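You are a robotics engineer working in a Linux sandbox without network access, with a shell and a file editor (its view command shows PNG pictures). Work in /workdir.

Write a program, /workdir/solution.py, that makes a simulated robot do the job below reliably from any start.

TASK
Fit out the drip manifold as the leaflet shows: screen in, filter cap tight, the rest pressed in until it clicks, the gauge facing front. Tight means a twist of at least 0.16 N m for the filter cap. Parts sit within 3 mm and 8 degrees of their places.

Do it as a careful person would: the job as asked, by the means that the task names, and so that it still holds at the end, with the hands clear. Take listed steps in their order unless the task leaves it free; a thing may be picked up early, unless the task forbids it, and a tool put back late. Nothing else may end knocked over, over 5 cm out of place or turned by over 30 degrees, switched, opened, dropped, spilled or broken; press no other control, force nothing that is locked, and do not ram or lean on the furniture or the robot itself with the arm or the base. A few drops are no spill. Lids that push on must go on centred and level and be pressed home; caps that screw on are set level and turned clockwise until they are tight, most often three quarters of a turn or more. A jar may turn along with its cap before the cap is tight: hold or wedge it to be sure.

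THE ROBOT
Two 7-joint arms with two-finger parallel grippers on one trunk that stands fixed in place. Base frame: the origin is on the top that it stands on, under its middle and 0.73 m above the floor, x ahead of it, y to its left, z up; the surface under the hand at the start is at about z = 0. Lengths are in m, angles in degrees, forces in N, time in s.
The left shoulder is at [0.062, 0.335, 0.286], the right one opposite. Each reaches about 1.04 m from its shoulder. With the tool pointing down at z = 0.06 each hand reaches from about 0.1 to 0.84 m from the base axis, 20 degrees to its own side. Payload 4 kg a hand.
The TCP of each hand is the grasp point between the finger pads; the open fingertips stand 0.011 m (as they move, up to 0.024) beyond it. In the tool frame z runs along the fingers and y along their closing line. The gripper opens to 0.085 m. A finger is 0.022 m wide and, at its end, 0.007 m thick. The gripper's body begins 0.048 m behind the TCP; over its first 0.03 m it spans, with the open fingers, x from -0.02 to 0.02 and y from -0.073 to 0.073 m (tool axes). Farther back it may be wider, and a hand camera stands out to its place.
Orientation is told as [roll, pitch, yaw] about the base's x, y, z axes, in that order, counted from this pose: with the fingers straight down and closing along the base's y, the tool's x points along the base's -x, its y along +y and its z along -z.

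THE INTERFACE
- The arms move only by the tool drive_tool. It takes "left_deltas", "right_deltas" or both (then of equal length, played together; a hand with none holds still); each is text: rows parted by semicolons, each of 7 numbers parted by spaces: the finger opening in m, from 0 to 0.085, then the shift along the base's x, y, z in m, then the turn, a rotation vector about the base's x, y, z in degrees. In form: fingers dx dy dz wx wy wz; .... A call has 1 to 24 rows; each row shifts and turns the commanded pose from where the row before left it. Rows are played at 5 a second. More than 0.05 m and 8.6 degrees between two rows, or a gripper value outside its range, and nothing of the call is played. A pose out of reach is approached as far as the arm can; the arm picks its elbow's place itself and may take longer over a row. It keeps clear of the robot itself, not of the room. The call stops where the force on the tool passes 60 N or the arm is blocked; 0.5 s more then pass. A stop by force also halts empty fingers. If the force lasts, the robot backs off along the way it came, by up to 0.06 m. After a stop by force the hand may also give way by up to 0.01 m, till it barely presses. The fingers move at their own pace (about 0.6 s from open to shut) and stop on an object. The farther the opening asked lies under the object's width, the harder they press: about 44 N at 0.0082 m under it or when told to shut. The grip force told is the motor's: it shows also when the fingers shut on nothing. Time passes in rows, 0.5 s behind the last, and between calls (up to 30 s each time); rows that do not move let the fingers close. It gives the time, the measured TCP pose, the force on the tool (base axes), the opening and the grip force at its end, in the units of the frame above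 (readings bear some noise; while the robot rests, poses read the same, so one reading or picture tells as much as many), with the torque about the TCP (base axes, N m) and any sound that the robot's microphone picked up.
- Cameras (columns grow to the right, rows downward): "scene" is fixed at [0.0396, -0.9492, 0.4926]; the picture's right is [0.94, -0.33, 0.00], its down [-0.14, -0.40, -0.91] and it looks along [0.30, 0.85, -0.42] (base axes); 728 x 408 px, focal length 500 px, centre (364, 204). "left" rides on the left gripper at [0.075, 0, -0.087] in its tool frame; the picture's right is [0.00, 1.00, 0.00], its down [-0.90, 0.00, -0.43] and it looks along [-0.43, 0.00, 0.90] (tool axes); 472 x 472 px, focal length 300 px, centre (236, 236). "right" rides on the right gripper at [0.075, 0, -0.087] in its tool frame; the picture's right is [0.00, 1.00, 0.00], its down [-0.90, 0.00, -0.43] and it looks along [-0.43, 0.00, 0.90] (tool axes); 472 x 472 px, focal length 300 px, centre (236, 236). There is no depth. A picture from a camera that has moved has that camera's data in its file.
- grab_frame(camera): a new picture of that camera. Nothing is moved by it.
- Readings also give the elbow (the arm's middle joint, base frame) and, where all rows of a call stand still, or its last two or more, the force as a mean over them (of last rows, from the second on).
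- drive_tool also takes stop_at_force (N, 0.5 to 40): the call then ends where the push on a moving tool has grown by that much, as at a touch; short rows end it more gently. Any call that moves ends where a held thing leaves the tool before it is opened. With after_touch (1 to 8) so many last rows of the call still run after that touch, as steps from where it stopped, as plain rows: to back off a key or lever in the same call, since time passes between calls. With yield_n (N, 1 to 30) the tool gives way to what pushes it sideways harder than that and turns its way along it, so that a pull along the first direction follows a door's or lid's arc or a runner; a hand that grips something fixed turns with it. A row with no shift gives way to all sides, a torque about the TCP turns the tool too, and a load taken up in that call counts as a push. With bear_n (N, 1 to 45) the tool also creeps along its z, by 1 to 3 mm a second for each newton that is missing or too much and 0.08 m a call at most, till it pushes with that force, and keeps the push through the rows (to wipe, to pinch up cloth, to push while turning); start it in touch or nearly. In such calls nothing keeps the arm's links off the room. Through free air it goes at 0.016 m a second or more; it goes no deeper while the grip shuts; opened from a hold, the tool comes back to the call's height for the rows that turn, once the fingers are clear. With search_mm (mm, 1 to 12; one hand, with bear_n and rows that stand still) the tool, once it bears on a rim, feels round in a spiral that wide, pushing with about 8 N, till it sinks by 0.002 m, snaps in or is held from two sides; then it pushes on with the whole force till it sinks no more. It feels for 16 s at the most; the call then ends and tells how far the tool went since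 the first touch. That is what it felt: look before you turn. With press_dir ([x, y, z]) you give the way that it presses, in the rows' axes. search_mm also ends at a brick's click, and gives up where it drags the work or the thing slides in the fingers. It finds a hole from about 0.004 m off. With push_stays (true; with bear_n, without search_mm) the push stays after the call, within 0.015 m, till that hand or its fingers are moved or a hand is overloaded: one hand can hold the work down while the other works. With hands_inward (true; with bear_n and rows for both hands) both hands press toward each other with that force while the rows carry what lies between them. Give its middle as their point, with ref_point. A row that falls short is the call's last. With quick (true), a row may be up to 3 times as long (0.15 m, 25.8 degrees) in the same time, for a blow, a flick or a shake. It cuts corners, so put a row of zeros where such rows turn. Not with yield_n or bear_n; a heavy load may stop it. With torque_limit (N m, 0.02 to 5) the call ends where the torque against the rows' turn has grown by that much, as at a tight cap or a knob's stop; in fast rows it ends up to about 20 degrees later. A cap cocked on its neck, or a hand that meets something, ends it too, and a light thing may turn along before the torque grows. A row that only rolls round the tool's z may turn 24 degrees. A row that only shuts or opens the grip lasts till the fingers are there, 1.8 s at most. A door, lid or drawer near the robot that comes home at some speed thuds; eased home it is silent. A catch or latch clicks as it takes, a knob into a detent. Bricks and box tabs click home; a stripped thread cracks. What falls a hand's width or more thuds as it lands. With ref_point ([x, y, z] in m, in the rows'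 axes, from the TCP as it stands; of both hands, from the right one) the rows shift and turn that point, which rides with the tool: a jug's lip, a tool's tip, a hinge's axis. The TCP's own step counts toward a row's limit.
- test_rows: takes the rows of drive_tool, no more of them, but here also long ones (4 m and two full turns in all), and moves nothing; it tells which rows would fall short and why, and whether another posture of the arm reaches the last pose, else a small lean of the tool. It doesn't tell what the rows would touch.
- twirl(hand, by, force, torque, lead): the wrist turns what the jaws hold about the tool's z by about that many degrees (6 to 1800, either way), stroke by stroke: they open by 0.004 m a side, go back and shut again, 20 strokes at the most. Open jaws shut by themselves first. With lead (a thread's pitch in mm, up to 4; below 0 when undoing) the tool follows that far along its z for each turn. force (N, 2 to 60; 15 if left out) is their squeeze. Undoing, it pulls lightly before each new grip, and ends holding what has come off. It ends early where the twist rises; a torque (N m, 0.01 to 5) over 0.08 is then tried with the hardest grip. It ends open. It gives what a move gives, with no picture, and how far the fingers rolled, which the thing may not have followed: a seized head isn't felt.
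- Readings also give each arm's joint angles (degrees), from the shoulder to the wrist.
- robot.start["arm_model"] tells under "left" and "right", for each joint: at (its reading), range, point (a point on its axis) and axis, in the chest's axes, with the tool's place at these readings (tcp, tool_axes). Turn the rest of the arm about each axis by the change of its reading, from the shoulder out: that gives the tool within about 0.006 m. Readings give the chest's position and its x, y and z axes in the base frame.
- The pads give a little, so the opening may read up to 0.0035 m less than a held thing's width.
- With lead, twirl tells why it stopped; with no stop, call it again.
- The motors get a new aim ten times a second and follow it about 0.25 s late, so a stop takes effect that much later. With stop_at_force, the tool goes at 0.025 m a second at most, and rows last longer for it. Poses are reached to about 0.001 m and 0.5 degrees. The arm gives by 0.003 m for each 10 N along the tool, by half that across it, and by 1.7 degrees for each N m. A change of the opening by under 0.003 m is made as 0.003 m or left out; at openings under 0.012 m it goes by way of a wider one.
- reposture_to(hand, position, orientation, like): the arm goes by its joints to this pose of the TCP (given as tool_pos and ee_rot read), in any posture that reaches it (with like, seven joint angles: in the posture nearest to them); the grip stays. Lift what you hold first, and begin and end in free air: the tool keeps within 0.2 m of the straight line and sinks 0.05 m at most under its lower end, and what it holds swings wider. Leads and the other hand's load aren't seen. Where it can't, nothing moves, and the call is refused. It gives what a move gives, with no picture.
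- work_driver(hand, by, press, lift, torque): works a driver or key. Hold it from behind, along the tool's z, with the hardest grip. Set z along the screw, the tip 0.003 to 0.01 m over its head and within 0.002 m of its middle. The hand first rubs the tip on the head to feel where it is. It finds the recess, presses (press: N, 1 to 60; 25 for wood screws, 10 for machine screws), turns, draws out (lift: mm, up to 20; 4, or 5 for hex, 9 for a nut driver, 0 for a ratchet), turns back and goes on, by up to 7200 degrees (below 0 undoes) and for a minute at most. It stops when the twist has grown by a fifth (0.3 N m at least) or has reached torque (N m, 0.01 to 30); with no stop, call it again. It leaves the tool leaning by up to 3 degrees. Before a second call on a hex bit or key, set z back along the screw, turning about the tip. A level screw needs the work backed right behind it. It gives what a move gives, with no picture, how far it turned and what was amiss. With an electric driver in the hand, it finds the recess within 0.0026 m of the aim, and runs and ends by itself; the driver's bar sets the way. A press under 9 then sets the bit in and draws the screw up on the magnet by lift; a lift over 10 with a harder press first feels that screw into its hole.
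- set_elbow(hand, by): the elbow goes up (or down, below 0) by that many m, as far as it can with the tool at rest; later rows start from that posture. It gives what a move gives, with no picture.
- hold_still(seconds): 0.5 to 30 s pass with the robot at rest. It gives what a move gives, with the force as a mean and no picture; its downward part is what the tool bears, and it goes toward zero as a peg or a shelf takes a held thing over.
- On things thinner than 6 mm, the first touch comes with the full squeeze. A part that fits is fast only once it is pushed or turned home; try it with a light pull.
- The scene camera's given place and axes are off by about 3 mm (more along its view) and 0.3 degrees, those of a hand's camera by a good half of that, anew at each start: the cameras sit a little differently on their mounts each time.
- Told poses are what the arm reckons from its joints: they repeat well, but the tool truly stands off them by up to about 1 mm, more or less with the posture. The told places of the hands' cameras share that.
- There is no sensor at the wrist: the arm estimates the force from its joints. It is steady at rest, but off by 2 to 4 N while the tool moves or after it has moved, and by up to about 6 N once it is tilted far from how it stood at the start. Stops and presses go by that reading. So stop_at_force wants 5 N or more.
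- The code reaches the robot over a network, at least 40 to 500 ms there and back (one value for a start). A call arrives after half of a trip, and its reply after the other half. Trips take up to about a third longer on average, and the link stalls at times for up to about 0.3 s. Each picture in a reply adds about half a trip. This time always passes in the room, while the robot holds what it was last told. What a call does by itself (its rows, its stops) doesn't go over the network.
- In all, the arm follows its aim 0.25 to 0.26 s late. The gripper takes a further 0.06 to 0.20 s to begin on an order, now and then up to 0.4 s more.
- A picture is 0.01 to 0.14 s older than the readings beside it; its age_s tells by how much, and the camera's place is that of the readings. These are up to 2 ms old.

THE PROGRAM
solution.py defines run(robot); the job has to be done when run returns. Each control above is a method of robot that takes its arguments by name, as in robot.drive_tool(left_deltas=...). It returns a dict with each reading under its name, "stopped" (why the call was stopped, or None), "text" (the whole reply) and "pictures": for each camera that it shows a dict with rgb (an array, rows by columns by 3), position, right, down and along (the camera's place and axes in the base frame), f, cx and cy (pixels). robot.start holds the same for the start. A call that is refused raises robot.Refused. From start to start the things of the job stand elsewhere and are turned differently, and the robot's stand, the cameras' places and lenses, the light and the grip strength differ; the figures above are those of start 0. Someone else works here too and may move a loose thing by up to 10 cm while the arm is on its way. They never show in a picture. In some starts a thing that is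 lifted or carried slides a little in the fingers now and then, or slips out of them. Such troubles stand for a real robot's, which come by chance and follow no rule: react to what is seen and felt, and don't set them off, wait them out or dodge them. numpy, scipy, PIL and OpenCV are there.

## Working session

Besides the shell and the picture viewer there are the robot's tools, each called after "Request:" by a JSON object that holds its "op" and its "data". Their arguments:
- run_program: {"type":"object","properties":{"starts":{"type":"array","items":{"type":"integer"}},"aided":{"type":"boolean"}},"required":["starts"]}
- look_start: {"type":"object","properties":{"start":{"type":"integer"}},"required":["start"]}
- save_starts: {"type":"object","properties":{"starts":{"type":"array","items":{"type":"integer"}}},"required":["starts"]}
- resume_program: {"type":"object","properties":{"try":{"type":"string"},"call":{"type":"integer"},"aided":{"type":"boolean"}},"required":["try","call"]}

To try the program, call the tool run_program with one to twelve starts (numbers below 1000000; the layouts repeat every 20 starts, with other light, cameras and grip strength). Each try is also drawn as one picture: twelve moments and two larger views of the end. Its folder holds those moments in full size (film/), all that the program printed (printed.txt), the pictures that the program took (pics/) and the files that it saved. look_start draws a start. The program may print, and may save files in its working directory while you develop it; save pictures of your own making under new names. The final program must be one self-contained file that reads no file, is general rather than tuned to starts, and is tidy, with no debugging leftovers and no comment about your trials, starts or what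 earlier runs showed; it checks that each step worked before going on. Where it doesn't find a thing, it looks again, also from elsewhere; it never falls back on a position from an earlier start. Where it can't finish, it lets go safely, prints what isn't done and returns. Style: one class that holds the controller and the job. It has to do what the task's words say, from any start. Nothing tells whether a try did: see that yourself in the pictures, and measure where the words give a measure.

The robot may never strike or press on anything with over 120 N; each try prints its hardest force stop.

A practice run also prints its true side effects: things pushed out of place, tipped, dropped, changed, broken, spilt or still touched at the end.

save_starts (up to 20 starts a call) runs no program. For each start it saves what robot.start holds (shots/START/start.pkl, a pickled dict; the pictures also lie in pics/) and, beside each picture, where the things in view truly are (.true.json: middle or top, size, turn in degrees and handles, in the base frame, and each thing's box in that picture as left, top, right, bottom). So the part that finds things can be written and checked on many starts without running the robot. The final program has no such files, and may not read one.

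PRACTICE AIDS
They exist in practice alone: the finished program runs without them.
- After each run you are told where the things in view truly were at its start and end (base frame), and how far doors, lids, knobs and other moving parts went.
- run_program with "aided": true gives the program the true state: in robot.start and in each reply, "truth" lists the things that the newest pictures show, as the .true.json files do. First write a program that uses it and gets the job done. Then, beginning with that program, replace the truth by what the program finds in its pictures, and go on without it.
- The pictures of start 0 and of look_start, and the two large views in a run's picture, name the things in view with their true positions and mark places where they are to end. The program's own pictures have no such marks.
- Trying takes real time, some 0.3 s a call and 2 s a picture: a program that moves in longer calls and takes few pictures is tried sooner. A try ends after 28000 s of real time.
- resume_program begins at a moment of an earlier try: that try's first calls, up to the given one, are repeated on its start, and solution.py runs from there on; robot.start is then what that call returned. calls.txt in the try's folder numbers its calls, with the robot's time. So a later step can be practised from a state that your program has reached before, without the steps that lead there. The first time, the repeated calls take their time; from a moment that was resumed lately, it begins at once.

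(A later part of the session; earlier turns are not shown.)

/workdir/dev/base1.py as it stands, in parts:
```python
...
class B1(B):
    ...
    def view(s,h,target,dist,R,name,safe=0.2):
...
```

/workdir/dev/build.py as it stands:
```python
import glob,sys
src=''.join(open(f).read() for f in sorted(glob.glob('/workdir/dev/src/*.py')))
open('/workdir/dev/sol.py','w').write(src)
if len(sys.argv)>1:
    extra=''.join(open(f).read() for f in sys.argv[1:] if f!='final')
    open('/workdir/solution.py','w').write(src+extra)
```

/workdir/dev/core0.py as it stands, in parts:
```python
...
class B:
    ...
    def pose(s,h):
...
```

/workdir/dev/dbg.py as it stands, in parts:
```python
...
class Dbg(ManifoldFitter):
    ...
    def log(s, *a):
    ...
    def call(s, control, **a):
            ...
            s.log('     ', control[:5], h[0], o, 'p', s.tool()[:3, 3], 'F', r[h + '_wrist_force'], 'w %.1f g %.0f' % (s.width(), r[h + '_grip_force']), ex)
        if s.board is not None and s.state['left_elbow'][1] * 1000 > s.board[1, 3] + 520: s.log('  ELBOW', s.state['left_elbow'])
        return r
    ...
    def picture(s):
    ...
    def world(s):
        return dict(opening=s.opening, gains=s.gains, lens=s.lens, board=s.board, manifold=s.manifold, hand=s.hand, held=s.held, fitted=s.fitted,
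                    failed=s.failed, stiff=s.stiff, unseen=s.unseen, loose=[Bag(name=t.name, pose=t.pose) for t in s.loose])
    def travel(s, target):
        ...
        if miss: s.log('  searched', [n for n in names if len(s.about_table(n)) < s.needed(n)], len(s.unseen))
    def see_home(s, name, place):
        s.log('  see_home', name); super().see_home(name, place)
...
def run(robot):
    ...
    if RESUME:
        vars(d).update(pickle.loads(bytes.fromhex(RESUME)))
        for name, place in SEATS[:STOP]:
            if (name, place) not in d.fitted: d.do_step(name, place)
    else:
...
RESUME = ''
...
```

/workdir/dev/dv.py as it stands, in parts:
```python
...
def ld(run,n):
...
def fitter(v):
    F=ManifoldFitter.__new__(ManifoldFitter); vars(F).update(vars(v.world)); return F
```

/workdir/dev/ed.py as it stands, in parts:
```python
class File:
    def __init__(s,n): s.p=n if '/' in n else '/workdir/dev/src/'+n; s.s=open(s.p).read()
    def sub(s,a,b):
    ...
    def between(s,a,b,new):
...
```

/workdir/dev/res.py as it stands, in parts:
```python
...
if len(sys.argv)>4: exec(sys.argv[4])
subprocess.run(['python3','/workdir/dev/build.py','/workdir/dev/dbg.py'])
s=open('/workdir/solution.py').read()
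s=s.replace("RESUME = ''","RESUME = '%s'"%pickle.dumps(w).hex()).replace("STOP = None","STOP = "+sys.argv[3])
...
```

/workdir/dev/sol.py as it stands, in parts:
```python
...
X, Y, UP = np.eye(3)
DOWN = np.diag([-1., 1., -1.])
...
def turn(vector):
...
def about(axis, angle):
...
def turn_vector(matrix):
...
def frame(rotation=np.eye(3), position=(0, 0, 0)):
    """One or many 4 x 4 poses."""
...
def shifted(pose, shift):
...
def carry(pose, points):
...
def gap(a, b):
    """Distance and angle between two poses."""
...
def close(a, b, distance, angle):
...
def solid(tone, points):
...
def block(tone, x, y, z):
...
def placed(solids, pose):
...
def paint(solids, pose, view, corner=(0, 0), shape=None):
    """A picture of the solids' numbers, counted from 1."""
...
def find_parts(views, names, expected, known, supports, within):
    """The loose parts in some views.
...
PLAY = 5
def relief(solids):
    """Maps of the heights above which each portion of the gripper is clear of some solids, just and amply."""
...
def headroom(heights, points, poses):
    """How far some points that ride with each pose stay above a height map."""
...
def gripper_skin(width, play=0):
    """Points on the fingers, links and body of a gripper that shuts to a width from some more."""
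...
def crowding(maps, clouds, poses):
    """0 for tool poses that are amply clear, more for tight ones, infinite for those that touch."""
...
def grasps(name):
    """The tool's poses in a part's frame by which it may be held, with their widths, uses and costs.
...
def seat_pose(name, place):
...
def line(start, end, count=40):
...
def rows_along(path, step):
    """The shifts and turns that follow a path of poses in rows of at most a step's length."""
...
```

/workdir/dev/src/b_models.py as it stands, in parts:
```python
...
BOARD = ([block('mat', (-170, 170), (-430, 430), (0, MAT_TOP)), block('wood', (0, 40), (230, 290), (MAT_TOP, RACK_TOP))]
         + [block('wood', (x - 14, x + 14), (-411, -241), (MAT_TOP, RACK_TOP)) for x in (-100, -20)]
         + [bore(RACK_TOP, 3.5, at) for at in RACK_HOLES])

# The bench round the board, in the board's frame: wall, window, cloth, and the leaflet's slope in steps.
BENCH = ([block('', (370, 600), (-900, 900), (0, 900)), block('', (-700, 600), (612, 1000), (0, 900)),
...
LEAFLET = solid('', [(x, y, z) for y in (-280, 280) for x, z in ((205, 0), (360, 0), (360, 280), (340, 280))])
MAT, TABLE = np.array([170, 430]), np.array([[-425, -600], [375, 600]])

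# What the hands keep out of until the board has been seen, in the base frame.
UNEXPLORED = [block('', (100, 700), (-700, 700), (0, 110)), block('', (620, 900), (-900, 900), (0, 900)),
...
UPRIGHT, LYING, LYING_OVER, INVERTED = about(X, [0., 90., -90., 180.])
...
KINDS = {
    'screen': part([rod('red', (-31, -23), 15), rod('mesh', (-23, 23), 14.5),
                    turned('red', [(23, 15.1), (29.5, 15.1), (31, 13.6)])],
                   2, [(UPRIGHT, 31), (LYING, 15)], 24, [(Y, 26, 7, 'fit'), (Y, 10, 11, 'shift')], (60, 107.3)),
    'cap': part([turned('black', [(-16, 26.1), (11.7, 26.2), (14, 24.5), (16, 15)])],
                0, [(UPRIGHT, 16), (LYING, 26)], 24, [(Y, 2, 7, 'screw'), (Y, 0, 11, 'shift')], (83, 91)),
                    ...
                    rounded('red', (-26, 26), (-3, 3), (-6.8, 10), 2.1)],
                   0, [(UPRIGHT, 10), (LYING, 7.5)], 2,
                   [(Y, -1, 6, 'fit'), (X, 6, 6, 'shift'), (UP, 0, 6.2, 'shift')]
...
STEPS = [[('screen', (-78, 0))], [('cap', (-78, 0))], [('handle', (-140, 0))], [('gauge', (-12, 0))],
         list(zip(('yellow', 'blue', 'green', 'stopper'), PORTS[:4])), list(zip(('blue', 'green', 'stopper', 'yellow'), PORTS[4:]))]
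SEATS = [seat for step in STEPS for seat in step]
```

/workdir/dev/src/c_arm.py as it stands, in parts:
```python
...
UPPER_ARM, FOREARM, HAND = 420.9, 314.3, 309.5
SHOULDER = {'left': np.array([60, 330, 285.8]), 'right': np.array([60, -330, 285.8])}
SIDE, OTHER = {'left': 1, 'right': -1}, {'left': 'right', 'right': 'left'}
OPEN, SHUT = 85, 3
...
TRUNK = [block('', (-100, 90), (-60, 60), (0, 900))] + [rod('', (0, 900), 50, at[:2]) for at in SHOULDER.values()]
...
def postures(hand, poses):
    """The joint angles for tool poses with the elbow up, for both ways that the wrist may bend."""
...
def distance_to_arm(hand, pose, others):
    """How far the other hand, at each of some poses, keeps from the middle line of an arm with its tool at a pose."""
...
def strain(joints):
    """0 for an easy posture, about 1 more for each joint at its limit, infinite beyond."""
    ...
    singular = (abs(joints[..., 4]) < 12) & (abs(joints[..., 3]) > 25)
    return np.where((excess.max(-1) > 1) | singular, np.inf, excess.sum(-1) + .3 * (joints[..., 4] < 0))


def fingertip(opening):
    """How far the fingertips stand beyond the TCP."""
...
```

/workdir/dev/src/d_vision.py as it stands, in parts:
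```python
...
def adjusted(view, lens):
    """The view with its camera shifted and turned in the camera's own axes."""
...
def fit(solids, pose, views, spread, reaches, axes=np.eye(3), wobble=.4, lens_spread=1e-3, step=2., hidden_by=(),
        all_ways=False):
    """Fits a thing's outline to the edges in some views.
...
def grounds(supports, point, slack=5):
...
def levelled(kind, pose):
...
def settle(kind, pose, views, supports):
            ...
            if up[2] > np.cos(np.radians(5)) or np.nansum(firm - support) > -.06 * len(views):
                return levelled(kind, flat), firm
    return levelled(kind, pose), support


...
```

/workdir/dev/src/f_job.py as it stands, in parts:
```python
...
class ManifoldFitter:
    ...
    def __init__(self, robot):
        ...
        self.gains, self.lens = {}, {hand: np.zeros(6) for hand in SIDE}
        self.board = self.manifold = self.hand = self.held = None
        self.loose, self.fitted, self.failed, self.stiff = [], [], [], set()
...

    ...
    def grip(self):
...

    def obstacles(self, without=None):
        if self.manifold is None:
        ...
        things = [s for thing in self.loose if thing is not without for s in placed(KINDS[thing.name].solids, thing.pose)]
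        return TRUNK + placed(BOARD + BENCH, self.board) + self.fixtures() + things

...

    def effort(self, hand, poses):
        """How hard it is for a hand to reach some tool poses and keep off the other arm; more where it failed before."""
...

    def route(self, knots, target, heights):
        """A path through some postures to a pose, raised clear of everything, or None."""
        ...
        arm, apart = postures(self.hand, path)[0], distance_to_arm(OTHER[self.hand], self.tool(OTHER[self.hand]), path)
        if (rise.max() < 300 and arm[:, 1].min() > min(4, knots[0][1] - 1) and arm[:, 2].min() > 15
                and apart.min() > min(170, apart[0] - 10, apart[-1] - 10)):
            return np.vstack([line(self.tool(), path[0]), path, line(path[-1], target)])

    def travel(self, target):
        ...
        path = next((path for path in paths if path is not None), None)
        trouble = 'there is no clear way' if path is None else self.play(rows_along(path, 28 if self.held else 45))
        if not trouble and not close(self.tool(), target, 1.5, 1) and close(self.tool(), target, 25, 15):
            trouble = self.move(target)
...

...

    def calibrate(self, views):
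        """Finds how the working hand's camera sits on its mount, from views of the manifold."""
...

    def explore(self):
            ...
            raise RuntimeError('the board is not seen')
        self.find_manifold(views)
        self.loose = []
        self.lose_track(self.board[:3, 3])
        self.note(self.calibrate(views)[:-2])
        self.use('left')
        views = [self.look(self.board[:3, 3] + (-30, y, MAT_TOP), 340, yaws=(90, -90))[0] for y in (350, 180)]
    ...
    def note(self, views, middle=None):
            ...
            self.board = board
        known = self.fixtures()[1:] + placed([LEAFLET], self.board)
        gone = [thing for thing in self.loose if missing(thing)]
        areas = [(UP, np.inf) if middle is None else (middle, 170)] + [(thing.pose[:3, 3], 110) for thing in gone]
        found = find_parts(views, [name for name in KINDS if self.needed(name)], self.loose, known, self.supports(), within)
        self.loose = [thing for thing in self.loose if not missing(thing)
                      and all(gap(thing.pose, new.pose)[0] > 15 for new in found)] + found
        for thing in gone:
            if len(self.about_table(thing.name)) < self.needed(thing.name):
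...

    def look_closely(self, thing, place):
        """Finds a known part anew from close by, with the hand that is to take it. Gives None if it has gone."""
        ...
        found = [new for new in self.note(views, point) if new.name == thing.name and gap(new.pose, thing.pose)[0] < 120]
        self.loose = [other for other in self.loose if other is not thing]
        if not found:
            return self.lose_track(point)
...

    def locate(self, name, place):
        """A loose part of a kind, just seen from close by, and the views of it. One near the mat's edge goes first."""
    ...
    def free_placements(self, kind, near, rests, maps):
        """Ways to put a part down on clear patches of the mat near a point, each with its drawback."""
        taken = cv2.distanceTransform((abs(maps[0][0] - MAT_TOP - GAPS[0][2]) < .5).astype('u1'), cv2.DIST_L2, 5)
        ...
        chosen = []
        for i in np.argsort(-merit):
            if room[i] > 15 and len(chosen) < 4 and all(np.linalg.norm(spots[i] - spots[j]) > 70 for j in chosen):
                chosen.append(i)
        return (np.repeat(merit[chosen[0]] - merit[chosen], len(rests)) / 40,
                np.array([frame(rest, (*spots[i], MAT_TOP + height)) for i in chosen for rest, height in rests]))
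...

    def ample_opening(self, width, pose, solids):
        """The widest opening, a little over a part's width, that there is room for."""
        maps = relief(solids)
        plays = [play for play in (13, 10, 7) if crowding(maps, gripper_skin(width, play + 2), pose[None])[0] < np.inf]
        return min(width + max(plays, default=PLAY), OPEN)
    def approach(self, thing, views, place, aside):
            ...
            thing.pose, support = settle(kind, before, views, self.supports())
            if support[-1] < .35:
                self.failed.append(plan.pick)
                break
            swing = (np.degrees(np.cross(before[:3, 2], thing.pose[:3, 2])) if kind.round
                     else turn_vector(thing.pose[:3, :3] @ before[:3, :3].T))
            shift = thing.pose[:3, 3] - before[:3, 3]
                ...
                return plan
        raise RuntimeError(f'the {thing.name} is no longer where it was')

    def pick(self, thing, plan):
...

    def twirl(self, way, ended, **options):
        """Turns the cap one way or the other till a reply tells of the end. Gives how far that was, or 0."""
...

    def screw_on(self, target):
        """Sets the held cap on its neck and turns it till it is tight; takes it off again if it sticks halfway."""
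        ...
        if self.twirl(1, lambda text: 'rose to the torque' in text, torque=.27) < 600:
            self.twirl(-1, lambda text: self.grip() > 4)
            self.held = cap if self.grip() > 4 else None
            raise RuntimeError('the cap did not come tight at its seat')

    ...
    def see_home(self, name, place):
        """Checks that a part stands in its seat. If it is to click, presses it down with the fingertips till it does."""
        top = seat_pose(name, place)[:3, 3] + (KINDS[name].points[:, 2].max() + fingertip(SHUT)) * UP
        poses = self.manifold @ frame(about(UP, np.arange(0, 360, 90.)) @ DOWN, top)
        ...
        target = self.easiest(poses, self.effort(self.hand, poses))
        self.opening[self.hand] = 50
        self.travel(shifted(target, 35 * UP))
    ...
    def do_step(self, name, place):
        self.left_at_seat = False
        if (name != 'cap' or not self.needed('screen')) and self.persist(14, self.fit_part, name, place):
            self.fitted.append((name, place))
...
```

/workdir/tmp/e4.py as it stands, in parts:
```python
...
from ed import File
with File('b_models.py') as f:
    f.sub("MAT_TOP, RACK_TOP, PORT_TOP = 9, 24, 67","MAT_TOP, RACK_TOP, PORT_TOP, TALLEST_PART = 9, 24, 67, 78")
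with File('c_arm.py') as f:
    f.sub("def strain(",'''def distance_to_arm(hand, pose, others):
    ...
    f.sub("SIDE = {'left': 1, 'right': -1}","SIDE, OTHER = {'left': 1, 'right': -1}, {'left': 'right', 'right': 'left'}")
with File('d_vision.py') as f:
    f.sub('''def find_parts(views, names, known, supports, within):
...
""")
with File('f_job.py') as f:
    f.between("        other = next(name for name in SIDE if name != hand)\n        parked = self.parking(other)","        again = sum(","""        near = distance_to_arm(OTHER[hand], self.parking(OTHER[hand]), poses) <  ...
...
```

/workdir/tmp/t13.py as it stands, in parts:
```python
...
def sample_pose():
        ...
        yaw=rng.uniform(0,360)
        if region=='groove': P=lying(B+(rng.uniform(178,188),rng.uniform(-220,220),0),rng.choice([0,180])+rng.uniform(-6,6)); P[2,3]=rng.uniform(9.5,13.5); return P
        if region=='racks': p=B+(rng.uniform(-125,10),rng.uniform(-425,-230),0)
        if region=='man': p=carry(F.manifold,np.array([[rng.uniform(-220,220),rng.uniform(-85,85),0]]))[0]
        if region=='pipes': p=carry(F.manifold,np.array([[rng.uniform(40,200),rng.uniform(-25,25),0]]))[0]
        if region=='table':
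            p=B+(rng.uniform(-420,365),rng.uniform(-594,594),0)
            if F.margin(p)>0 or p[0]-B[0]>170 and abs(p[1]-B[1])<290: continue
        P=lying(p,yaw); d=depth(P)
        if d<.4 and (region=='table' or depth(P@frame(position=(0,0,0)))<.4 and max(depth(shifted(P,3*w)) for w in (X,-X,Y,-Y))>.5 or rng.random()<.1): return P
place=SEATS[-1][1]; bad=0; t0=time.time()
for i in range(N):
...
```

```bash
cd /workdir/dev; cat ed.py; rm -rf ../tmp/src_ctx7; cp -r src ../tmp/src_ctx7; cat > ../tmp/e1.py <<'E'
import sys; sys.path.insert(0,'/workdir/dev')
from ed import File
with File('b_models.py') as f:
    f.between("# The bench round the board", "MAT, TABLE =", '''# The bench round the board, in the board's frame: wall, window and cloth.
BENCH = [block('', (370, 600), (-900, 900), (0, 900)), block('', (-700, 600), (612, 1000), (0, 900)),
         block('', (-190, 55), (-600, -445), (0, 22)), block('', (-170, 40), (-600, -470), (0, 60))]
''')
    f.sub("# What the hands keep out of until", '''# The leaflet, from the middle of its foot: the sheet, steps that cover its slope, and what lies behind its pictures.
SHEET = [solid('white', [(z * .578 + x, y, z) for x in (0, 3) for y in (-210, 210) for z in span]) for span in ((0, 50), (50, 275))]
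SLOPE = ([block('', (z * .578 - 1.5, 180), (-213, 213), (0, z + 3)) for z in range(0, 45, 3)]
         + [block('', (z * .578 - 6, 180), (-220, 220), (0, z + 15)) for z in range(45, 280, 15)])
PICTURES = [solid('', [(x, y, z) for y in (-210, 210) for x, z in ((19, 0), (172, 0), (172, 280), (155, 280))])]

# What the hands keep out of until''')
    f.sub("0, [(UPRIGHT, 10), (LYING, 7.5)], 2,", "0, [(UPRIGHT, 10), (LYING, 7.5), (INVERTED, 10)], 2,")
    f.sub("SEATS = [seat for step in STEPS for seat in step]\n", """SEATS = [seat for step in STEPS for seat in step]

# What has to be in place first: the cap shuts the screen in, and the fingers need room to turn it.
AFTER = dict(cap='screen', handle='cap', gauge='cap')
""")
with File('c_arm.py') as f:
    f.sub(".3 * (joints[..., 4] < 0))", "1.5 * (joints[..., 4] < 0))")
with File('d_vision.py') as f:
    f.sub('''                return levelled(kind, flat), firm
    return levelled(kind, pose), support
''', '''                pose, support = frame(flat[:3, :3], np.r_[flat[:2, 3], height]), firm
                break
    sunk = min(grounds(supports, pose[:3, 3])) - carry(pose, kind.points)[:, 2].min()
    return levelled(kind, shifted(pose, np.clip(sunk, 0, 2) * UP)), support
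''')
with File('f_job.py') as f:
    f.sub("self.board = self.manifold = self.hand = self.held = None", "self.board = self.leaflet = self.manifold = self.hand = self.held = None")
    f.sub("return TRUNK + placed(BOARD + BENCH, self.board) + self.fixtures() + things", "return TRUNK + placed(BOARD + BENCH, self.board) + placed(SLOPE, self.leaflet) + self.fixtures() + things")
    f.between("    def effort(self", "    def route(", '''    def elbow_room(self, hand, joints=None):
        """How far an elbow keeps from the window: now, or at some joint angles."""
        limit = 465 if self.board is None else self.board[1, 3] + 535
        if joints is None:
            return limit - self.state[hand + '_elbow'][1] * 1000
        return limit - SHOULDER[hand][1] - SIDE[hand] * UPPER_ARM * np.sin(np.radians(joints[..., :2])).prod(-1)

    def effort(self, hand, poses):
        """How hard it is for a hand to reach some tool poses and keep its arm clear; more where it failed before."""
        joints = postures(hand, poses)
        near = distance_to_arm(OTHER[hand], self.parking(OTHER[hand]), poses) < 200
        again = sum(np.linalg.norm((poses - failed)[:, :2] * (30, 30, 30, 1), axis=(1, 2)) < 10 for failed in self.failed)
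        return np.where(near | (self.elbow_room(hand, joints[0]) < 45), np.inf, strain(joints).min(0) + 3 * again)

''')
    f.sub('''        if (rise.max() < 300 and arm[:, 1].min() > min(4, knots[0][1] - 1) and arm[:, 2].min() > 15
                and apart.min() > min(170, apart[0] - 10, apart[-1] - 10)):
            return np.vstack([line(self.tool(), path[0]), path, line(path[-1], target)])
''', '''        room = self.elbow_room(self.hand, arm)
        if (rise.max() < 300 and arm[:, 1].min() > min(4, knots[0][1] - 1) and arm[:, 2].min() > 15
                and apart.min() > min(170, apart[0] - 10, apart[-1] - 10) and room.min() > min(35, room[0] - 5)):
            return np.vstack([line(self.tool(), path[0]), path, line(path[-1], target)])

    def follow(self, path):
        """Plays a path, in short pieces while the elbow is near the window: the arm may swing it out on its own."""
        rows, stopped = rows_along(path, 28 if self.held else 45), None
        while len(rows) and not stopped:
            count = int(np.clip(self.elbow_room(self.hand) / 20, 3, 24))
            rows, stopped = rows[count:], self.play(rows[:count])
            if self.elbow_room(self.hand) < min(80, self.elbow_room(self.hand, self.posture()) - 25):
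                self.call('set_elbow', hand=self.hand, by=.3)
        return stopped
''')
    f.sub("self.play(rows_along(path, 28 if self.held else 45))\n        if not trouble", "self.follow(path)\n        if not trouble")
    f.sub('''    def calibrate(self, views):''', '''    def find_leaflet(self, views):
        tries = [fit(SHEET, shifted(self.board, (192, y, 0)), views, (5, 8, .1, .1, .1, 1), (10, 6, 3, 2), step=4, all_ways=True)
                 for y in range(-45, 80, 15)]
        self.leaflet = max(tries, key=lambda one: np.nansum(one[1]))[0]

    def calibrate(self, views):''')
    f.sub('''        self.find_manifold(views)
        self.loose = []
        self.lose_track(self.board[:3, 3])
        self.note(self.calibrate(views)[:-2])
''', '''        self.find_leaflet(views)
        self.find_manifold(views)
        self.loose = []
        self.lose_track(self.board[:3, 3])
        views = self.calibrate(views)
        self.find_leaflet(views)
        self.note(views[:-2])
''')
    f.sub('''        known = self.fixtures()[1:] + placed([LEAFLET], self.board)
''', '''        known = self.no_parts()
''')
    f.sub('''    def obstacles(self, without=None):''', '''    def no_parts(self):
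        """The solids that might be taken for loose parts."""
        return self.fixtures()[1:] + placed(PICTURES, self.leaflet)

    def obstacles(self, without=None):''')
    f.sub('''        self.loose = [thing for thing in self.loose if not missing(thing)
                      and all(gap(thing.pose, new.pose)[0] > 15 for new in found)] + found
''', '''        kept = [thing for thing in self.loose if not missing(thing)]
        found = [new for new in found if new.name != 'stopper' or not any(
            thing.name != 'stopper' and gap(thing.pose, new.pose)[0] < np.ptp(KINDS[thing.name].points[:, 0]) * .7 for thing in kept)]
        self.loose = [thing for thing in kept if all(gap(thing.pose, new.pose)[0] > 15 for new in found)] + found
''')
    f.between("    def look_closely(self", "    def locate(", '''    def forget(self, thing):
        self.loose = [other for other in self.loose if other is not thing]

    def look_closely(self, thing, place):
        """Finds a known part anew from close by, with the hand that is to take it. Gives None if it has gone."""
        point, plan = thing.pose[:3, 3], self.plan(thing, place, quick=True)
        self.use(plan.hand if plan.cost < np.inf else max(SIDE, key=lambda hand: SIDE[hand] * point[1]))
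        try:
            both = self.look(point, 215, (-55, 55))
            for views in (both, both[1:]):
                found = [new for new in self.note(views, point) if new.name == thing.name and gap(new.pose, thing.pose)[0] < 120]
                if found:
                    return min(found, key=lambda new: gap(new.pose, thing.pose)[0]), views
            return self.lose_track(point)
        finally:
            self.forget(thing)

''')
    f.sub('''        for i in np.argsort(-merit):
            if room[i] > 15 and len(chosen) < 4 and all(np.linalg.norm(spots[i] - spots[j]) > 70 for j in chosen):
                chosen.append(i)
''', '''        for count, ranking in ((4, -merit), (6, abs(spots[:, 1]) / 2 - merit)):
            for i in np.argsort(ranking):
                if room[i] > 15 and len(chosen) < count and all(np.linalg.norm(spots[i] - spots[j]) > 70 for j in chosen):
                    chosen.append(i)
''')
    f.sub('"""Ways to put a part down on clear patches of the mat near a point, each with its drawback."""', '"""Ways to put a part down on clear patches of the mat, near a point or between the arms, with drawbacks."""')
    f.sub('''        self.loose = [other for other in self.loose if other is not thing]
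        self.held = Bag(''', '''        self.forget(thing)
        self.held = Bag(''')
    f.sub("if (name != 'cap' or not self.needed('screen')) and self.persist(", "if not self.needed(AFTER.get(name)) and self.persist(")
    f.between("    def twirl(self", "    def screw_on(", '''    def holds_cap(self):
        return self.grip() > 4 and self.width() > 40

    def twirl(self, way, ended, **options):
        """Turns the cap one way or the other till a reply tells of the end. Gives how far that was, or 0."""
        rolled = 0
        for _ in range(4):
            text = self.call('twirl', hand=self.hand, by=1200 * way, force=20, lead=3 * way, **options)['text']
            self.opening[self.hand] = np.clip(self.width() - 6 * self.holds_cap(), SHUT, OPEN)
            rolled += abs(float(text.partition('fingers rolled:')[2].split()[0]))
            if ended(text):
                return rolled
        return 0

''')
    f.sub('''            self.twirl(-1, lambda text: self.grip() > 4)
            self.held = cap if self.grip() > 4 else None
''', '''            self.twirl(-1, lambda text: self.grip() > 4)
            self.held = cap if self.holds_cap() else None
''')
    f.between("        top = seat_pose(name, place)[:3, 3] + (KINDS", "        self.opening[self.hand] = 50", '''        top = seat_pose(name, place)[:3, 3] + KINDS[name].points[:, 2].max() * UP
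        yaw, lean = np.array(list(product(range(0, 360, 30), (0, -15, 15, -28, 28))), float).T
        poses = self.manifold @ frame(about(UP, yaw) @ about(Y, lean) @ DOWN, top) @ frame(position=-fingertip(SHUT) * UP)
        costs = abs(lean) / 6 + (yaw % 90 > 0) + crowding(relief(self.round_seat(place)), gripper_skin(SHUT), poses)
        self.use(min(SIDE, key=lambda hand: (costs + self.effort(hand, poses)).min() + 2 * (hand != self.hand)))
        target = self.easiest(poses, costs + self.effort(self.hand, poses))
''')
E
python3 ../tmp/e1.py && cd .. && python3 dev/build.py && cat > tmp/t35.py <<'E'
import sys; sys.path.insert(0,'/workdir/dev')
from dv import *
for run in sys.argv[1:]:
    V=[ld(run,n) for n in range(1,6)]; F=fitter(ld(run,7))
    L=[t for v in V for t in v.truth if t['name']=='manifold leaflet'][-1]
    P=frame(about(UP,L['yaw']+90),np.array(L['centre'])*(1000,1000,0))@frame(position=(-87,0,0))
    o=[]
    for W in (V[:3],[adjusted(v,F.lens['right']) for v in V]):
        t0=time.time(); F.find_leaflet(W); o.append(((F.leaflet-P)[:2,3].round(1),round(turn_vector(F.leaflet[:3,:3]@P[:3,:3].T)[2],1),round(time.time()-t0,1)))
    print(run,(P-F.board)[:2,3].round(),*o)
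E
python3 tmp/t35.py 019_start0 019_start2 019_start3 019_start5 020_start6 020_start7 020_start9 022_start1 022_start4 022_start8 022_start10 022_start11 022_start13
```

```text
class File:
    def __init__(s,n): s.p=n if '/' in n else '/workdir/dev/src/'+n; s.s=open(s.p).read()
    def sub(s,a,b):
        assert s.s.count(a)==1,(s.s.count(a),a); s.s=s.s.replace(a,b); return s
    def between(s,a,b,new):
        i=s.s.index(a); j=s.s.index(b,i) if b else len(s.s); s.s=s.s[:i]+new+s.s[j:]; return s
    def __enter__(s): return s
    def __exit__(s,t,*a):
        if t is None: open(s.p,'w').write(s.s)
019_start0 [193. -24.] (array([ 3.1, 13.4]), np.float64(-0.3), 0.1) (array([  2.5, -10.6]), np.float64(-0.3), 0.2)
019_start2 [186.  -4.] (array([ 2.5, -4.7]), np.float64(-0.1), 0.1) (array([ 2.7, 68.5]), np.float64(-0.0), 0.2)
019_start3 [190.  23.] (array([ 2. , 49.9]), np.float64(0.4), 0.1) (array([ 3.2, -9.7]), np.float64(0.5), 0.2)
019_start5 [186.  -2.] (array([  3.8, -10.3]), np.float64(-0.1), 0.1) (array([  3. , -11.3]), np.float64(-0.1), 0.2)
020_start6 [192.  -9.] (array([ 1. , -2.3]), np.float64(0.6), 0.1) (array([ 1.1, -2.2]), np.float64(0.5), 0.2)
020_start7 [195.  -1.] (array([  9.1, -39.1]), np.float64(0.3), 0.1) (array([ 5.3, 63.8]), np.float64(0.3), 0.2)
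020_start9 [194.   2.] (array([ 8.9, -2.6]), np.float64(-0.7), 0.1) (array([ 6.8, 69.4]), np.float64(-0.5), 0.2)
022_start1 [186.  -2.] (array([2.6, 2.8]), np.float64(-0.1), 0.1) (array([ 3.5, -0.9]), np.float64(-0.0), 0.2)
022_start4 [195.   1.] (array([2.7, 3. ]), np.float64(0.1), 0.2) (array([3.6, 2.5]), np.float64(0.2), 0.3)
022_start8 [186.   0.] (array([2.9, 4.8]), np.float64(-0.2), 0.1) (array([4.1, 3.2]), np.float64(-0.1), 0.2)
022_start10 [185.  -3.] (array([ 2.9, -0.9]), np.float64(-0.1), 0.1) (array([3.7, 9.2]), np.float64(-0.1), 0.2)
022_start11 [190. -29.] (array([3.9, 5.7]), np.float64(-0.5), 0.1) (array([ 3.5, -5.9]), np.float64(-0.4), 0.2)
022_start13 [190. -17.] (array([ 3.6, -4.7]), np.float64(-0.3), 0.1) (array([2.7, 6.1]), np.float64(-0.3), 0.2)
```

```bash
cd /workdir/dev; cat > ../tmp/e2.py <<'E'
import sys; sys.path.insert(0,'/workdir/dev')
from ed import File
with File('f_job.py') as f:
    f.between("    def find_leaflet(self", "    def calibrate(", '''    def find_leaflet(self, views):
        def whiteness(pose):
            return sum((view.tones['white'] * view.free)[paint(SHEET[:1], pose, view) > 0].sum() for view in views)

        guess = max((shifted(self.board, (195, y, 0)) for y in range(-60, 90, 5)), key=whiteness)
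        self.leaflet = fit(SHEET, guess, views, (4, 3, .1, .1, .1, .7), (7, 5, 3, 2), step=4)[0]

''')
E
python3 ../tmp/e2.py && cd .. && python3 dev/build.py && python3 tmp/t35.py 019_start0 019_start2 019_start3 019_start5 020_start6 020_start7 020_start9 022_start1 022_start4 022_start8 022_start10 022_start11 022_start13 020_start20 020_start1 020_start4| sed 's/np.float64//g; s/array//g'
```

```text
019_start0 [193. -24.] (([ 2.8, -0.3]), (-0.3), 0.0) (([2.7, 0.6]), (-0.3), 0.0)
019_start2 [186.  -4.] (([ 2.5, -4.7]), (-0.1), 0.1) (([ 2.7, -4.9]), (-0.0), 0.1)
019_start3 [190.  23.] (([ 2.3, -0.4]), (0.3), 0.0) (([3.1, 0.6]), (0.4), 0.0)
019_start5 [186.  -2.] (([3.8, 0.8]), (-0.1), 0.0) (([ 3.1, -0.2]), (-0.1), 0.0)
020_start6 [192.  -9.] (([ 1. , -2.5]), (0.6), 0.0) (([ 1.1, -2.3]), (0.5), 0.0)
020_start7 [195.  -1.] (([ 8.8, -2. ]), (0.4), 0.0) (([ 5.7, -0.3]), (0.4), 0.0)
020_start9 [194.   2.] (([ 8.9, -2.9]), (-0.7), 0.0) (([ 6.1, -3.1]), (-0.5), 0.0)
022_start1 [186.  -2.] (([2.6, 2.8]), (-0.1), 0.0) (([ 3.6, -0.8]), (-0.0), 0.1)
022_start4 [195.   1.] (([2.7, 2.8]), (0.1), 0.0) (([3.6, 2.4]), (0.2), 0.1)
022_start8 [186.   0.] (([2.9, 4.5]), (-0.2), 0.0) (([ 4.1, -8.7]), (-0.1), 0.1)
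022_start10 [185.  -3.] (([ 2.9, -0.9]), (-0.1), 0.0) (([ 3.6, -1. ]), (-0.1), 0.0)
022_start11 [190. -29.] (([3.9, 5.7]), (-0.5), 0.0) (([3.4, 3.7]), (-0.5), 0.0)
022_start13 [190. -17.] (([3.5, 1.8]), (-0.5), 0.0) (([2.7, 2.5]), (-0.5), 0.0)
020_start20 [193. -25.] (([ 3.1, -1.3]), (-0.3), 0.1) (([2.8, 0.5]), (-0.3), 0.1)
020_start1 [187.  -1.] (([2.2, 2.8]), (-0.0), 0.1) (([ 3.3, -0.8]), (-0.0), 0.1)
020_start4 [194.   1.] (([2.7, 2.9]), (0.1), 0.0) (([3.5, 2.3]), (0.2), 0.0)
```

```bash
cd /workdir/dev; cat > ../tmp/e3.py <<'E'
import sys; sys.path.insert(0,'/workdir/dev')
from ed import File
with File('b_models.py') as f:
    f.sub("(z * .578 - 1.5, 180), (-213, 213)", "(z * .578 - 4.5, 180), (-217, 217)")
    f.sub("(z * .578 - 6, 180), (-220, 220)", "(z * .578 - 8, 180), (-222, 222)")
    f.sub("((19, 0), (172, 0), (172, 280), (155, 280))", "((16, 0), (170, 0), (170, 280), (152, 280))")
with File('f_job.py') as f:
    f.sub('''            if support[-1] < .35:
                self.failed.append(plan.pick)
                break
''', '''            if support[-1] < .35:
                self.failed.append(plan.pick)
                thing.pose = before
                break
''')
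    f.sub('''        raise RuntimeError(f'the {thing.name} is no longer where it was')
''', '''        if kind.barbed:
            self.catch(thing)
        raise RuntimeError(f'the {thing.name} was no longer where it had been seen')

    def catch(self, thing):
        """Watches a small part that has moved. If it keeps creeping, grips ahead of it, to be laid aside."""
        options, solids, track, pick = grasps(thing.name), self.obstacles(thing), [], None
        maps, others = relief(solids), [other for other in self.loose if other is not thing]
        for _ in range(7):
            view, now = self.picture(), self.state['t']
            found = [new for new in find_parts([view], [thing.name], [thing], self.no_parts(), self.supports(),
                                               lambda point: np.linalg.norm(point - thing.pose[:3, 3]) < 130)
                     if all(gap(new.pose, other.pose)[0] > 15 for other in others)]
            if not found:
                return
            thing.pose = min(found, key=lambda new: gap(new.pose, thing.pose)[0]).pose
            track.append(np.r_[now, thing.pose[:2, 3], 0])
            step = track[-1] - track[-2:][0]
            if len(track) == 2 and np.linalg.norm(step[1:]) < 3:
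                return
            ahead = shifted(thing.pose, (step[1:] / max(step[0], 1) * 3.5).clip(-20, 20))
            costs, poses = (x[list(SIDE).index(self.hand), 0] for x in self.grasp_costs(thing.name, [ahead], options.costs < np.inf, maps))
            if costs.min() == np.inf:
                ahead, pick = thing.pose, None
                continue
            swing = 3 - (poses[:, :3, :3] * self.tool()[:3, :3]).sum((1, 2))
            pick = poses[np.argmin(costs + options.costs / 5 + 10 * swing)]
            if len(track) > 2 and close(self.tool(), shifted(pick, 36 * UP), 18, 18):
                self.move(shifted(pick, 22 * UP))
                if self.lower(pick, 9) and not close(self.tool(), pick, 2, 2):
                    return
                self.fingers(0)
                if self.grip() > 4 and self.width() > 3:
                    self.forget(thing)
                    self.held = Bag(name=thing.name, grasp=np.linalg.inv(ahead) @ pick, found=ahead)
                return
            self.opening[self.hand] = self.ample_opening(30, pick, solids, (30, 20, 10))
            self.travel(shifted(pick, 36 * UP))
''')
    f.sub('''    def ample_opening(self, width, pose, solids):''', '''    def ample_opening(self, width, pose, solids, plays=(13, 10, 7)):''')
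    f.sub("plays = [play for play in (13, 10, 7) if", "plays = [play for play in plays if")
with File('/workdir/dev/dbg.py') as f:
    f.sub("board=s.board, manifold", "board=s.board, leaflet=s.leaflet, manifold")
    f.sub("        if s.board is not None and s.state['left_elbow'][1] * 1000 > s.board[1, 3] + 520: s.log('  ELBOW', s.state['left_elbow'])", "        if s.board is not None and s.elbow_room('left') < 45: s.log('  ELBOW', round(s.elbow_room('left')))")
    f.sub("    def see_home(s", """    def catch(s, thing):
        s.log('  v%d catch' % s.n, thing.name); super().catch(thing); s.log('  v%d caught' % s.n, bool(s.held), thing.pose[:3, 3], 'w %.1f' % s.width())
    def see_home(s""")
    f.sub("        vars(d).update(pickle.loads(bytes.fromhex(RESUME)))\n", "        vars(d).update(pickle.loads(bytes.fromhex(RESUME)))\n        if d.leaflet is None: d.leaflet = shifted(d.board, (189, 0, 0))\n")
with File('/workdir/dev/dv.py') as f:
    f.sub("vars(F).update(vars(v.world)); return F", """vars(F).update(vars(v.world))
    if not hasattr(F,'leaflet'): F.leaflet=None if F.board is None else shifted(F.board,(189,0,0))
    return F""")
E
python3 ../tmp/e3.py && cd .. && python3 dev/build.py; cat dev/res.py; grep -n "def lower" -A4 dev/src/f_job.py; ls runs/022_start8/w*.pkl runs/022_start10/w*.pkl runs/022_start13/w*.pkl | xargs -n1 basename | tr '\n' ' '
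```

```text
"""res.py RUN WCALL STOP ['python code on w'] -> debug solution.py that resumes with that world"""
import sys,pickle,subprocess
import numpy as np
from types import SimpleNamespace as Bag
w=pickle.load(open(f'/workdir/runs/{sys.argv[1]}/w{sys.argv[2]}.pkl','rb'))
if len(sys.argv)>4: exec(sys.argv[4])
subprocess.run(['python3','/workdir/dev/build.py','/workdir/dev/dbg.py'])
s=open('/workdir/solution.py').read()
s=s.replace("RESUME = ''","RESUME = '%s'"%pickle.dumps(w).hex()).replace("STOP = None","STOP = "+sys.argv[3])
open('/workdir/solution.py','w').write(s)
65:    def lower(self, target, force=7):
66-        """Moves gently to a pose, or as far as a touch."""
67-        return self.move(target, 2.5, stop_at_force=force)
68-
69-    def fingers(self, opening):
w241.pkl w259.pkl w278.pkl w312.pkl w350.pkl w385.pkl w438.pkl w475.pkl w517.pkl w537.pkl w64.pkl w753.pkl w87.pkl w93.pkl w129.pkl w166.pkl w184.pkl w343.pkl w35.pkl w414.pkl w432.pkl w466.pkl w517.pkl w553.pkl w57.pkl w586.pkl w593.pkl w90.pkl w134.pkl w153.pkl w174.pkl w193.pkl w24.pkl w281.pkl w315.pkl w348.pkl w45.pkl w652.pkl w686.pkl w718.pkl w723.pkl w78.pkl 
```

```bash
cd /workdir/dev; cat > ../tmp/e4.py <<'E'
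import sys; sys.path.insert(0,'/workdir/dev')
from ed import File
with File('f_job.py') as f:
    f.sub('''                self.move(shifted(pick, 22 * UP))
                if self.lower(pick, 9) and not close(self.tool(), pick, 2, 2):
                    return
                self.fingers(0)
                if self.grip() > 4 and self.width() > 3:
''', '''                if self.move(pick, 5, stop_at_force=9) and not close(self.tool(), pick, 2, 2):
                    return
                self.fingers(4)
                if self.grip() > 4:
''')
    f.sub("max(step[0], 1) * 3.5)", "max(step[0], 1) * 4)")
    f.sub('''            if costs.min() == np.inf:
                ahead, pick = thing.pose, None
                continue
''', '''            if costs.min() == np.inf:
                continue
''')
    f.sub("options, solids, track, pick = grasps(thing.name), self.obstacles(thing), [], None", "options, solids, track = grasps(thing.name), self.obstacles(thing), []")
E
python3 ../tmp/e4.py && cd .. && python3 dev/res.py 022_start8 193 7
```

```text
(no output)
```

Request:
{"op": "resume_program", "data": {"try": "022_start8", "call": 193, "aided": true}}

```text
start 8: the program ran to its end; ended at 588 s after 67 calls; force stops 0; side effects: none; picture: runs/023_start8/film.png
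truly, at the start (base frame, m): drip manifold middle [0.325, -0.02, 0.043], turned -90.0 degrees; filter screen middle [0.395, 0.33, 0.04], turned -90.0 degrees; filter cap middle [0.297, 0.341, 0.025], turned -2.0 degrees; valve handle middle [0.214, 0.287, 0.017], turned -53.0 degrees; pressure gauge middle [0.395, 0.24, 0.045], turned -90.0 degrees; blue dripper middle [0.32, -0.381, 0.019], turned -43.0 degrees; green dripper middle [0.178, -0.167, 0.01], turned 41.0 degrees; black stopper middle [0.457, -0.241, 0.017], turned 77.0 degrees; yellow dripper middle [0.275, -0.369, 0.03], turned -90.0 degrees; yellow dripper middle [0.419, -0.229, 0.019], turned -16.0 degrees; blue dripper middle [0.275, -0.416, 0.03], turned -90.0 degrees; green dripper middle [0.414, -0.361, 0.019], turned 47.0 degrees; black stopper middle [0.231, -0.118, 0.017], turned -60.0 degrees; manifold leaflet middle [0.648, -0.02, 0.138], turned -90.0 degrees; manifold work board middle [0.375, -0.02, 0.012], turned -90.0 degrees; blue cloth middle [0.289, -0.539, 0.017], its own corners [[0.275, -0.534, 0.001], [0.342, -0.555, 0.001], [0.406, -0.506, 0.001], [0.214, -0.484, 0.001]], 28% lying open
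truly, at the end (base frame, m): drip manifold middle [0.325, -0.02, 0.043], turned -90.0 degrees; filter cap middle [0.325, 0.058, 0.083], turned 62.0 degrees; valve handle middle [0.325, 0.12, 0.073], turned 90.0 degrees; pressure gauge middle [0.325, -0.008, 0.088], turned -90.0 degrees; blue dripper middle [0.329, -0.373, 0.018], turned 38.0 degrees; green dripper middle [0.36, -0.158, 0.074], turned 75.0 degrees; black stopper middle [0.457, -0.239, 0.017], turned 84.0 degrees; yellow dripper middle [0.36, -0.082, 0.074], turned 16.0 degrees; yellow dripper middle [0.406, -0.203, 0.018], turned 64.0 degrees; blue dripper middle [0.36, -0.12, 0.074], turned -153.0 degrees; green dripper middle [0.382, -0.407, 0.018], turned -41.0 degrees; black stopper middle [0.233, -0.119, 0.017], turned -42.0 degrees; manifold work board middle [0.375, -0.02, 0.012], turned -90.0 degrees; manifold leaflet middle [0.648, -0.02, 0.138], turned -90.0 degrees; blue cloth middle [0.289, -0.539, 0.017], its own corners [[0.275, -0.534, 0.001], [0.342, -0.555, 0.001], [0.406, -0.506, 0.001], [0.214, -0.484, 0.001]], 28% lying open
Setback: the green was not gripped as planned.
Setback: the green was no longer where it had been seen.
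```

```bash
cd /workdir; sed -E 's/ +/ /g; s/\[ /[/g' runs/023_start8/log.txt | grep -v "set_e" | cut -c1-190;  python3 tmp/t32.py 023_start8 'green dripper' 1 30 '[(382,-407)]' | cut -c1-120
```

```text
 0 461 STEP green (138, 35)
 5 470 v2 note gre[178 -167 10] sto[234 -120 17]
 5 470 plan green [178.4 -167.2 9.5] axis [-7. -7. 0.] t0.81 e0.99 TRUE-est [-0.4 0.2 0.5] tilt 90 | left cost 3.2 w 19 lean 15 15 [478.9 78.8 37.2] 1.4s
 9 482 drive l {'stop_at_force': 9} p [178.6 -167.9 28.6] F [-0.6, -1.5, 1.9] w 32.4 g 0 []
 11 484 SETBACK RuntimeError: the green was not gripped as planned
 16 490 v5 note gre[166 -104 10] sto[234 -119 17]
 16 490 plan green [166. -104.2 9.5] axis [9. 5. 0.] t0.53 e0.99 TRUE-est [1. 0.2 0.5] tilt 90 | left cost 2.8 w 19 lean 0 0 [475.9 61. 35.2] 1.2s
 18 493 v6 catch green
 24 501 drive l {'stop_at_force': 9} p [185.9 -95.9 30.5] F [-1.8, -0.6, 10.4] w 40.5 g 2 []
 25 502 v9 caught True [181.7 -95.2 9.5] w 18.9
 25 502 SETBACK RuntimeError: the green was no longer where it had been seen
 28 510 drive l {'stop_at_force': 7} p [475.2 -101.6 41.7] F [0.2, 0.3, 1.3] w 18.9 g 41 ["stopped in row 6 (left hand): the force on the tool changed by as much as was asked; the commanded 
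 34 518 v11 note yel[406 -204 19] sto[457 -240 17] gre[477 -102 19]
 34 518 plan green [476.7 -102.2 18.5] axis [9. 5. 0.] t0.70 e0.86 TRUE-est [0.3 0.2 -0.5] tilt 90 | left cost 3.1 w 19 lean 0 0 [472.7 61. 35.2] 1.6s
 38 527 drive l {'stop_at_force': 9} p [478.8 -100.7 35.1] F [0.0, -1.4, 2.2] w 32.1 g 0 []
 40 530 v12 picked w 18.9 g 24 q [45. 53. -1. 69. 1. 58. 104.]
 42 537 drive l {'stop_at_force': 7} p [472.6 60.1 36.3] F [-1.7, -0.4, 3.6] w 18.9 g 24 []
 52 556 v14 note gre[476 58 19] sto[364 -42 28]
 52 556 plan green [475.9 58. 18.5] axis [-9. 5. 0.] t0.82 e0.96 TRUE-est [-0.9 1. -0.5] tilt 90 | right cost 1.2 w 19 lean 38 52 seats 0.4s
 57 569 drive r {'stop_at_force': 9} p [466.8 63. 37.3] F [0.9, -0.4, 1.7] w 31.5 g 0 []
 59 572 v15 picked w 18.9 g 41 q [87. 59. 42. 86. 4. 45. -94.]
 61 577 v16 line fit [-0.2 -0.4 -0.6] 1deg s0.88 TRUE-est [-1.2 0.6 -1.7] tilt 1 corr [1. 0.2 -0.5] z 85.6 q [12. 52. 14. 90. -33. 90. -13.]
 63 581 drive r {'stop_at_force': 6} p [376.7 -168.1 89.4] F [3.0, -1.0, -1.8] w 18.9 g 41 []
 64 583 drive r {'stop_at_force': 7} p [376.8 -168.2 87.8] F [3.6, -0.6, -0.6] w 18.9 g 40 ["stopped in row 3 (right hand): the force on the tool changed by as much as was asked; the command
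 65 584 drive r {'bear_n': 26.26} p [377.2 -168.1 86.1] F [3.5, -2.2, 26.4] w 18.9 g 41 ['heard: snap']
 67 588 END
1 5 9.7 s [((178, -167, 10), 41.0, 90)] tool [ 197. -218.  118.]
4 11 18.8 s [((165, -105, 10), -59.0, 90)] tool [ 210. -213.  118.]
5 13 21.5 s [((167, -104, 10), -59.0, 90)] tool [ 155. -116.  118.]
6 17 34.4 s [((173, -100, 10), -59.0, 90)] tool [ 168. -103.   68.]
8 22 39.6 s [((178, -97, 10), -59.0, 90)] tool [182. -96.  62.]
9 24 41.5 s [((181, -95, 10), -59.0, 90)] tool [181. -94.  62.]
10 26 46.7 s [((477, -102, 18), -60.0, 90)] tool [432. -69. 134.]
13 37 68.5 s [((475, 59, 18), 60.0, 90)] tool [421.  55. 126.]
16 49 89.8 s [] tool [ 376. -168.  107.]
```

```bash
cd /workdir; python3 - <<'E'
s=open('/workdir/tmp/t13.py').read()
s=s.replace("""        if region=='groove': P=lying(B+(rng.uniform(178,188),rng.uniform(-220,220),0),rng.choice([0,180])+rng.uniform(-6,6)); P[2,3]=rng.uniform(9.5,13.5); return P
""","""        if region=='groove':
            global obs
            foot=rng.uniform(186,198); F.leaflet=frame(position=B+(foot+3,0,0)); obs=placed(BOARD[:1],F.board)+placed([solid('',[(x,y,z) for y in (-210,210) for x,z in ((0,0),(170,0),(159,275))])],frame(position=B+(foot,0,0)))
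            for _ in range(300):
                P=lying(B+(rng.uniform(176,foot-3),rng.uniform(-230,230),0),rng.uniform(0,360)); P=frame(turn(P[:3,1]*rng.choice([0,rng.uniform(-40,40)]))@P[:3,:3],P[:3,3]); P[2,3]=9.5
                while depth(P)>.3 or carry(P,sk)[:,2].min()<-.2: P[2,3]+=.5
                if P[2,3]<13.5: return P
        if region=='window':
            P=lying(B+(rng.uniform(-250,340),590,0),yaw); P[1,3]+=B[1]+612.5-carry(P,sk)[:,1].max(); return P
""")
open('/workdir/tmp/t13.py','w').write(s)
E
python3 dev/build.py; (python3 tmp/t13.py 1 022_start13 114 groove 40 > tmp/o1.txt &  python3 tmp/t13.py 1 022_start13 114 window 20 > tmp/o2.txt; wait); cut -c1-170 tmp/o1.txt tmp/o2.txt
```

```text
[184.  23.  12.] ax[ 0.2 -0.9] cinf shove l [  0. 280.] lean25 3s c6.1  
[ 184. -101.   10.] ax[0.1 1. ] cinf shove r [   1. -160.] lean25 2s c4.7  
[185.   4.  12.] ax[-0.1  0.9] cinf shove l [  -0. -340.] lean25 2s c4.6  
[181. -61.  12.] ax[ 0.6 -0.7] cinf shove l [   1. -280.] lean25 1s c7.4  
[190. -51.  10.] ax[-0.2 -1. ] cinf shove l [  -0. -220.] lean25 2s c2.3  
[183. -55.  12.] ax[0.7 0.7] c10.6 shove l [   1. -220.] lean25 1s c5.3  
[ 186. -103.   12.] ax[ 0.7 -0.7] c10.6 shove l [   1. -220.] lean25 1s c4.4  
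[ 192. -220.   10.] ax[ 0.7 -0.7] cinf shove l [  0. -60.] lean45 3s c5.0  
[182.  54.  12.] ax[ 0.2 -0.9] cinf shove r [ -1. 220.] lean45 1s c7.0  
[ 186. -155.   12.] ax[ 0.1 -0.8] cinf shove r [   1. -280.] lean25 1s c2.5  
[ 181. -209.   10.] ax[ 0.4 -0.9] cinf shove l [  -0. -220.] lean45 2s c3.5  
[181. 190.  10.] ax[-0.1  1. ] cinf shove r [ -0. 100.] lean45 2s c6.1  
[182. -33.  10.] ax[ 0.7 -0.7] c10.1 shove r [  -0. -220.] lean25 2s c8.1  
[181. -53.  12.] ax[-0.6  0.7] cinf shove l [   1. -220.] lean25 1s c7.4  
[183. 196.  12.] ax[ 0.  -0.9] cinf shove l [ -1. 280.] lean45 1s c2.0  
groove bad 0 of 40 45s
[311. 595.  10.] ax[-0.1  1. ] cinf NOSHOVE  FAIL
[310. 601.  10.] ax[ 0.8 -0.6] cinf NOSHOVE  FAIL
[ -0. 601.  10.] ax[0.9 0.4] cinf NOSHOVE  FAIL
[ -9. 601.  10.] ax[-0.9 -0.5] cinf NOSHOVE  FAIL
[-234.  596.   10.] ax[-0.3  1. ] cinf NOSHOVE  FAIL
[ 68. 603.  10.] ax[-1. -0.] cinf NOSHOVE  FAIL
[215. 601.  10.] ax[0.9 0.5] cinf NOSHOVE  FAIL
[ 18. 601.  10.] ax[0.9 0.3] cinf NOSHOVE  FAIL
[-12. 600.  10.] ax[ 0.7 -0.7] cinf NOSHOVE  FAIL
[-95. 601.  10.] ax[ 1.  -0.3] cinf NOSHOVE  FAIL
[-85. 603.  10.] ax[-1. -0.] cinf NOSHOVE  FAIL
[329. 595.  10.] ax[0.1 1. ] cinf NOSHOVE  FAIL
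[-87. 596.  10.] ax[-0.3  1. ] cinf shove l [-92. -38.] lean45 3s c7.7  
[322. 601.  10.] ax[ 0.8 -0.5] cinf NOSHOVE  FAIL
[-182.  595.   10.] ax[-0.1  1. ] cinf NOSHOVE  FAIL
[208. 599.  10.] ax[-0.7  0.7] cinf NOSHOVE  FAIL
[291. 599.  10.] ax[-0.7  0.8] cinf NOSHOVE  FAIL
[-213.  596.   10.] ax[0.3 1. ] cinf NOSHOVE  FAIL
window bad 17 of 20 58s
```

```bash
cd /workdir; cat > tmp/t36.py <<'E'
import sys; sys.path.insert(0,'/workdir/dev')
from dv import *
F=fitter(ld('022_start13',114)); F.failed=[]; B=F.board[:3,3]*(1,1,0)
lean=lambda p: round(np.degrees(np.arccos(min(1,-p[2,2]))))
for x,y,yaw in ((0,601,115),(68,603,90),(208,599,45)):
    th=Bag(name='blue',pose=levelled(KINDS['blue'],frame(about(UP,yaw)@LYING,B+(x,y,9.5)))); F.loose=[th]
    G=grasps('blue'); P=th.pose@G.poses; ok=(P[:,2,2]<-.56)&(abs(P[:,2,1])<.38); P=P[ok]; w=G.widths[ok]
    maps=relief(F.obstacles(th)); e=F.effort('left',P)+F.effort('left',shifted(P,60*UP))
    H=np.array([[headroom(m[0],c,p[None])[0] for m,c in zip(maps,gripper_skin(x,PLAY))] for p,x in zip(P,w)])
    print(th.pose[:2,2].round(1),len(P),'effort',np.isfinite(e).sum(),'clear',(H>0).sum(0),'all',(H>0).all(1).sum(),'both',((H>0).all(1)&np.isfinite(e)).sum(), 'links+body',[(int(a),lean(p)) for a,p,h in zip(w,P,H) if h[1]>0 and h[2]>0][:40:3])
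E
python3 tmp/t36.py
```

```text
[0.9 0.4] 432 effort 214 clear [ 4 28 22] all 0 both 0 links+body [(34, 32), (34, 52), (31, 45), (27, 52), (34, 45)]
[ 1. -0.] 432 effort 227 clear [ 2 22 20] all 0 both 0 links+body [(34, 45), (34, 52), (34, 45), (34, 45)]
[ 0.7 -0.7] 432 effort 216 clear [ 6 24 19] all 0 both 0 links+body [(24, 38), (27, 32), (27, 45), (31, 45)]
```

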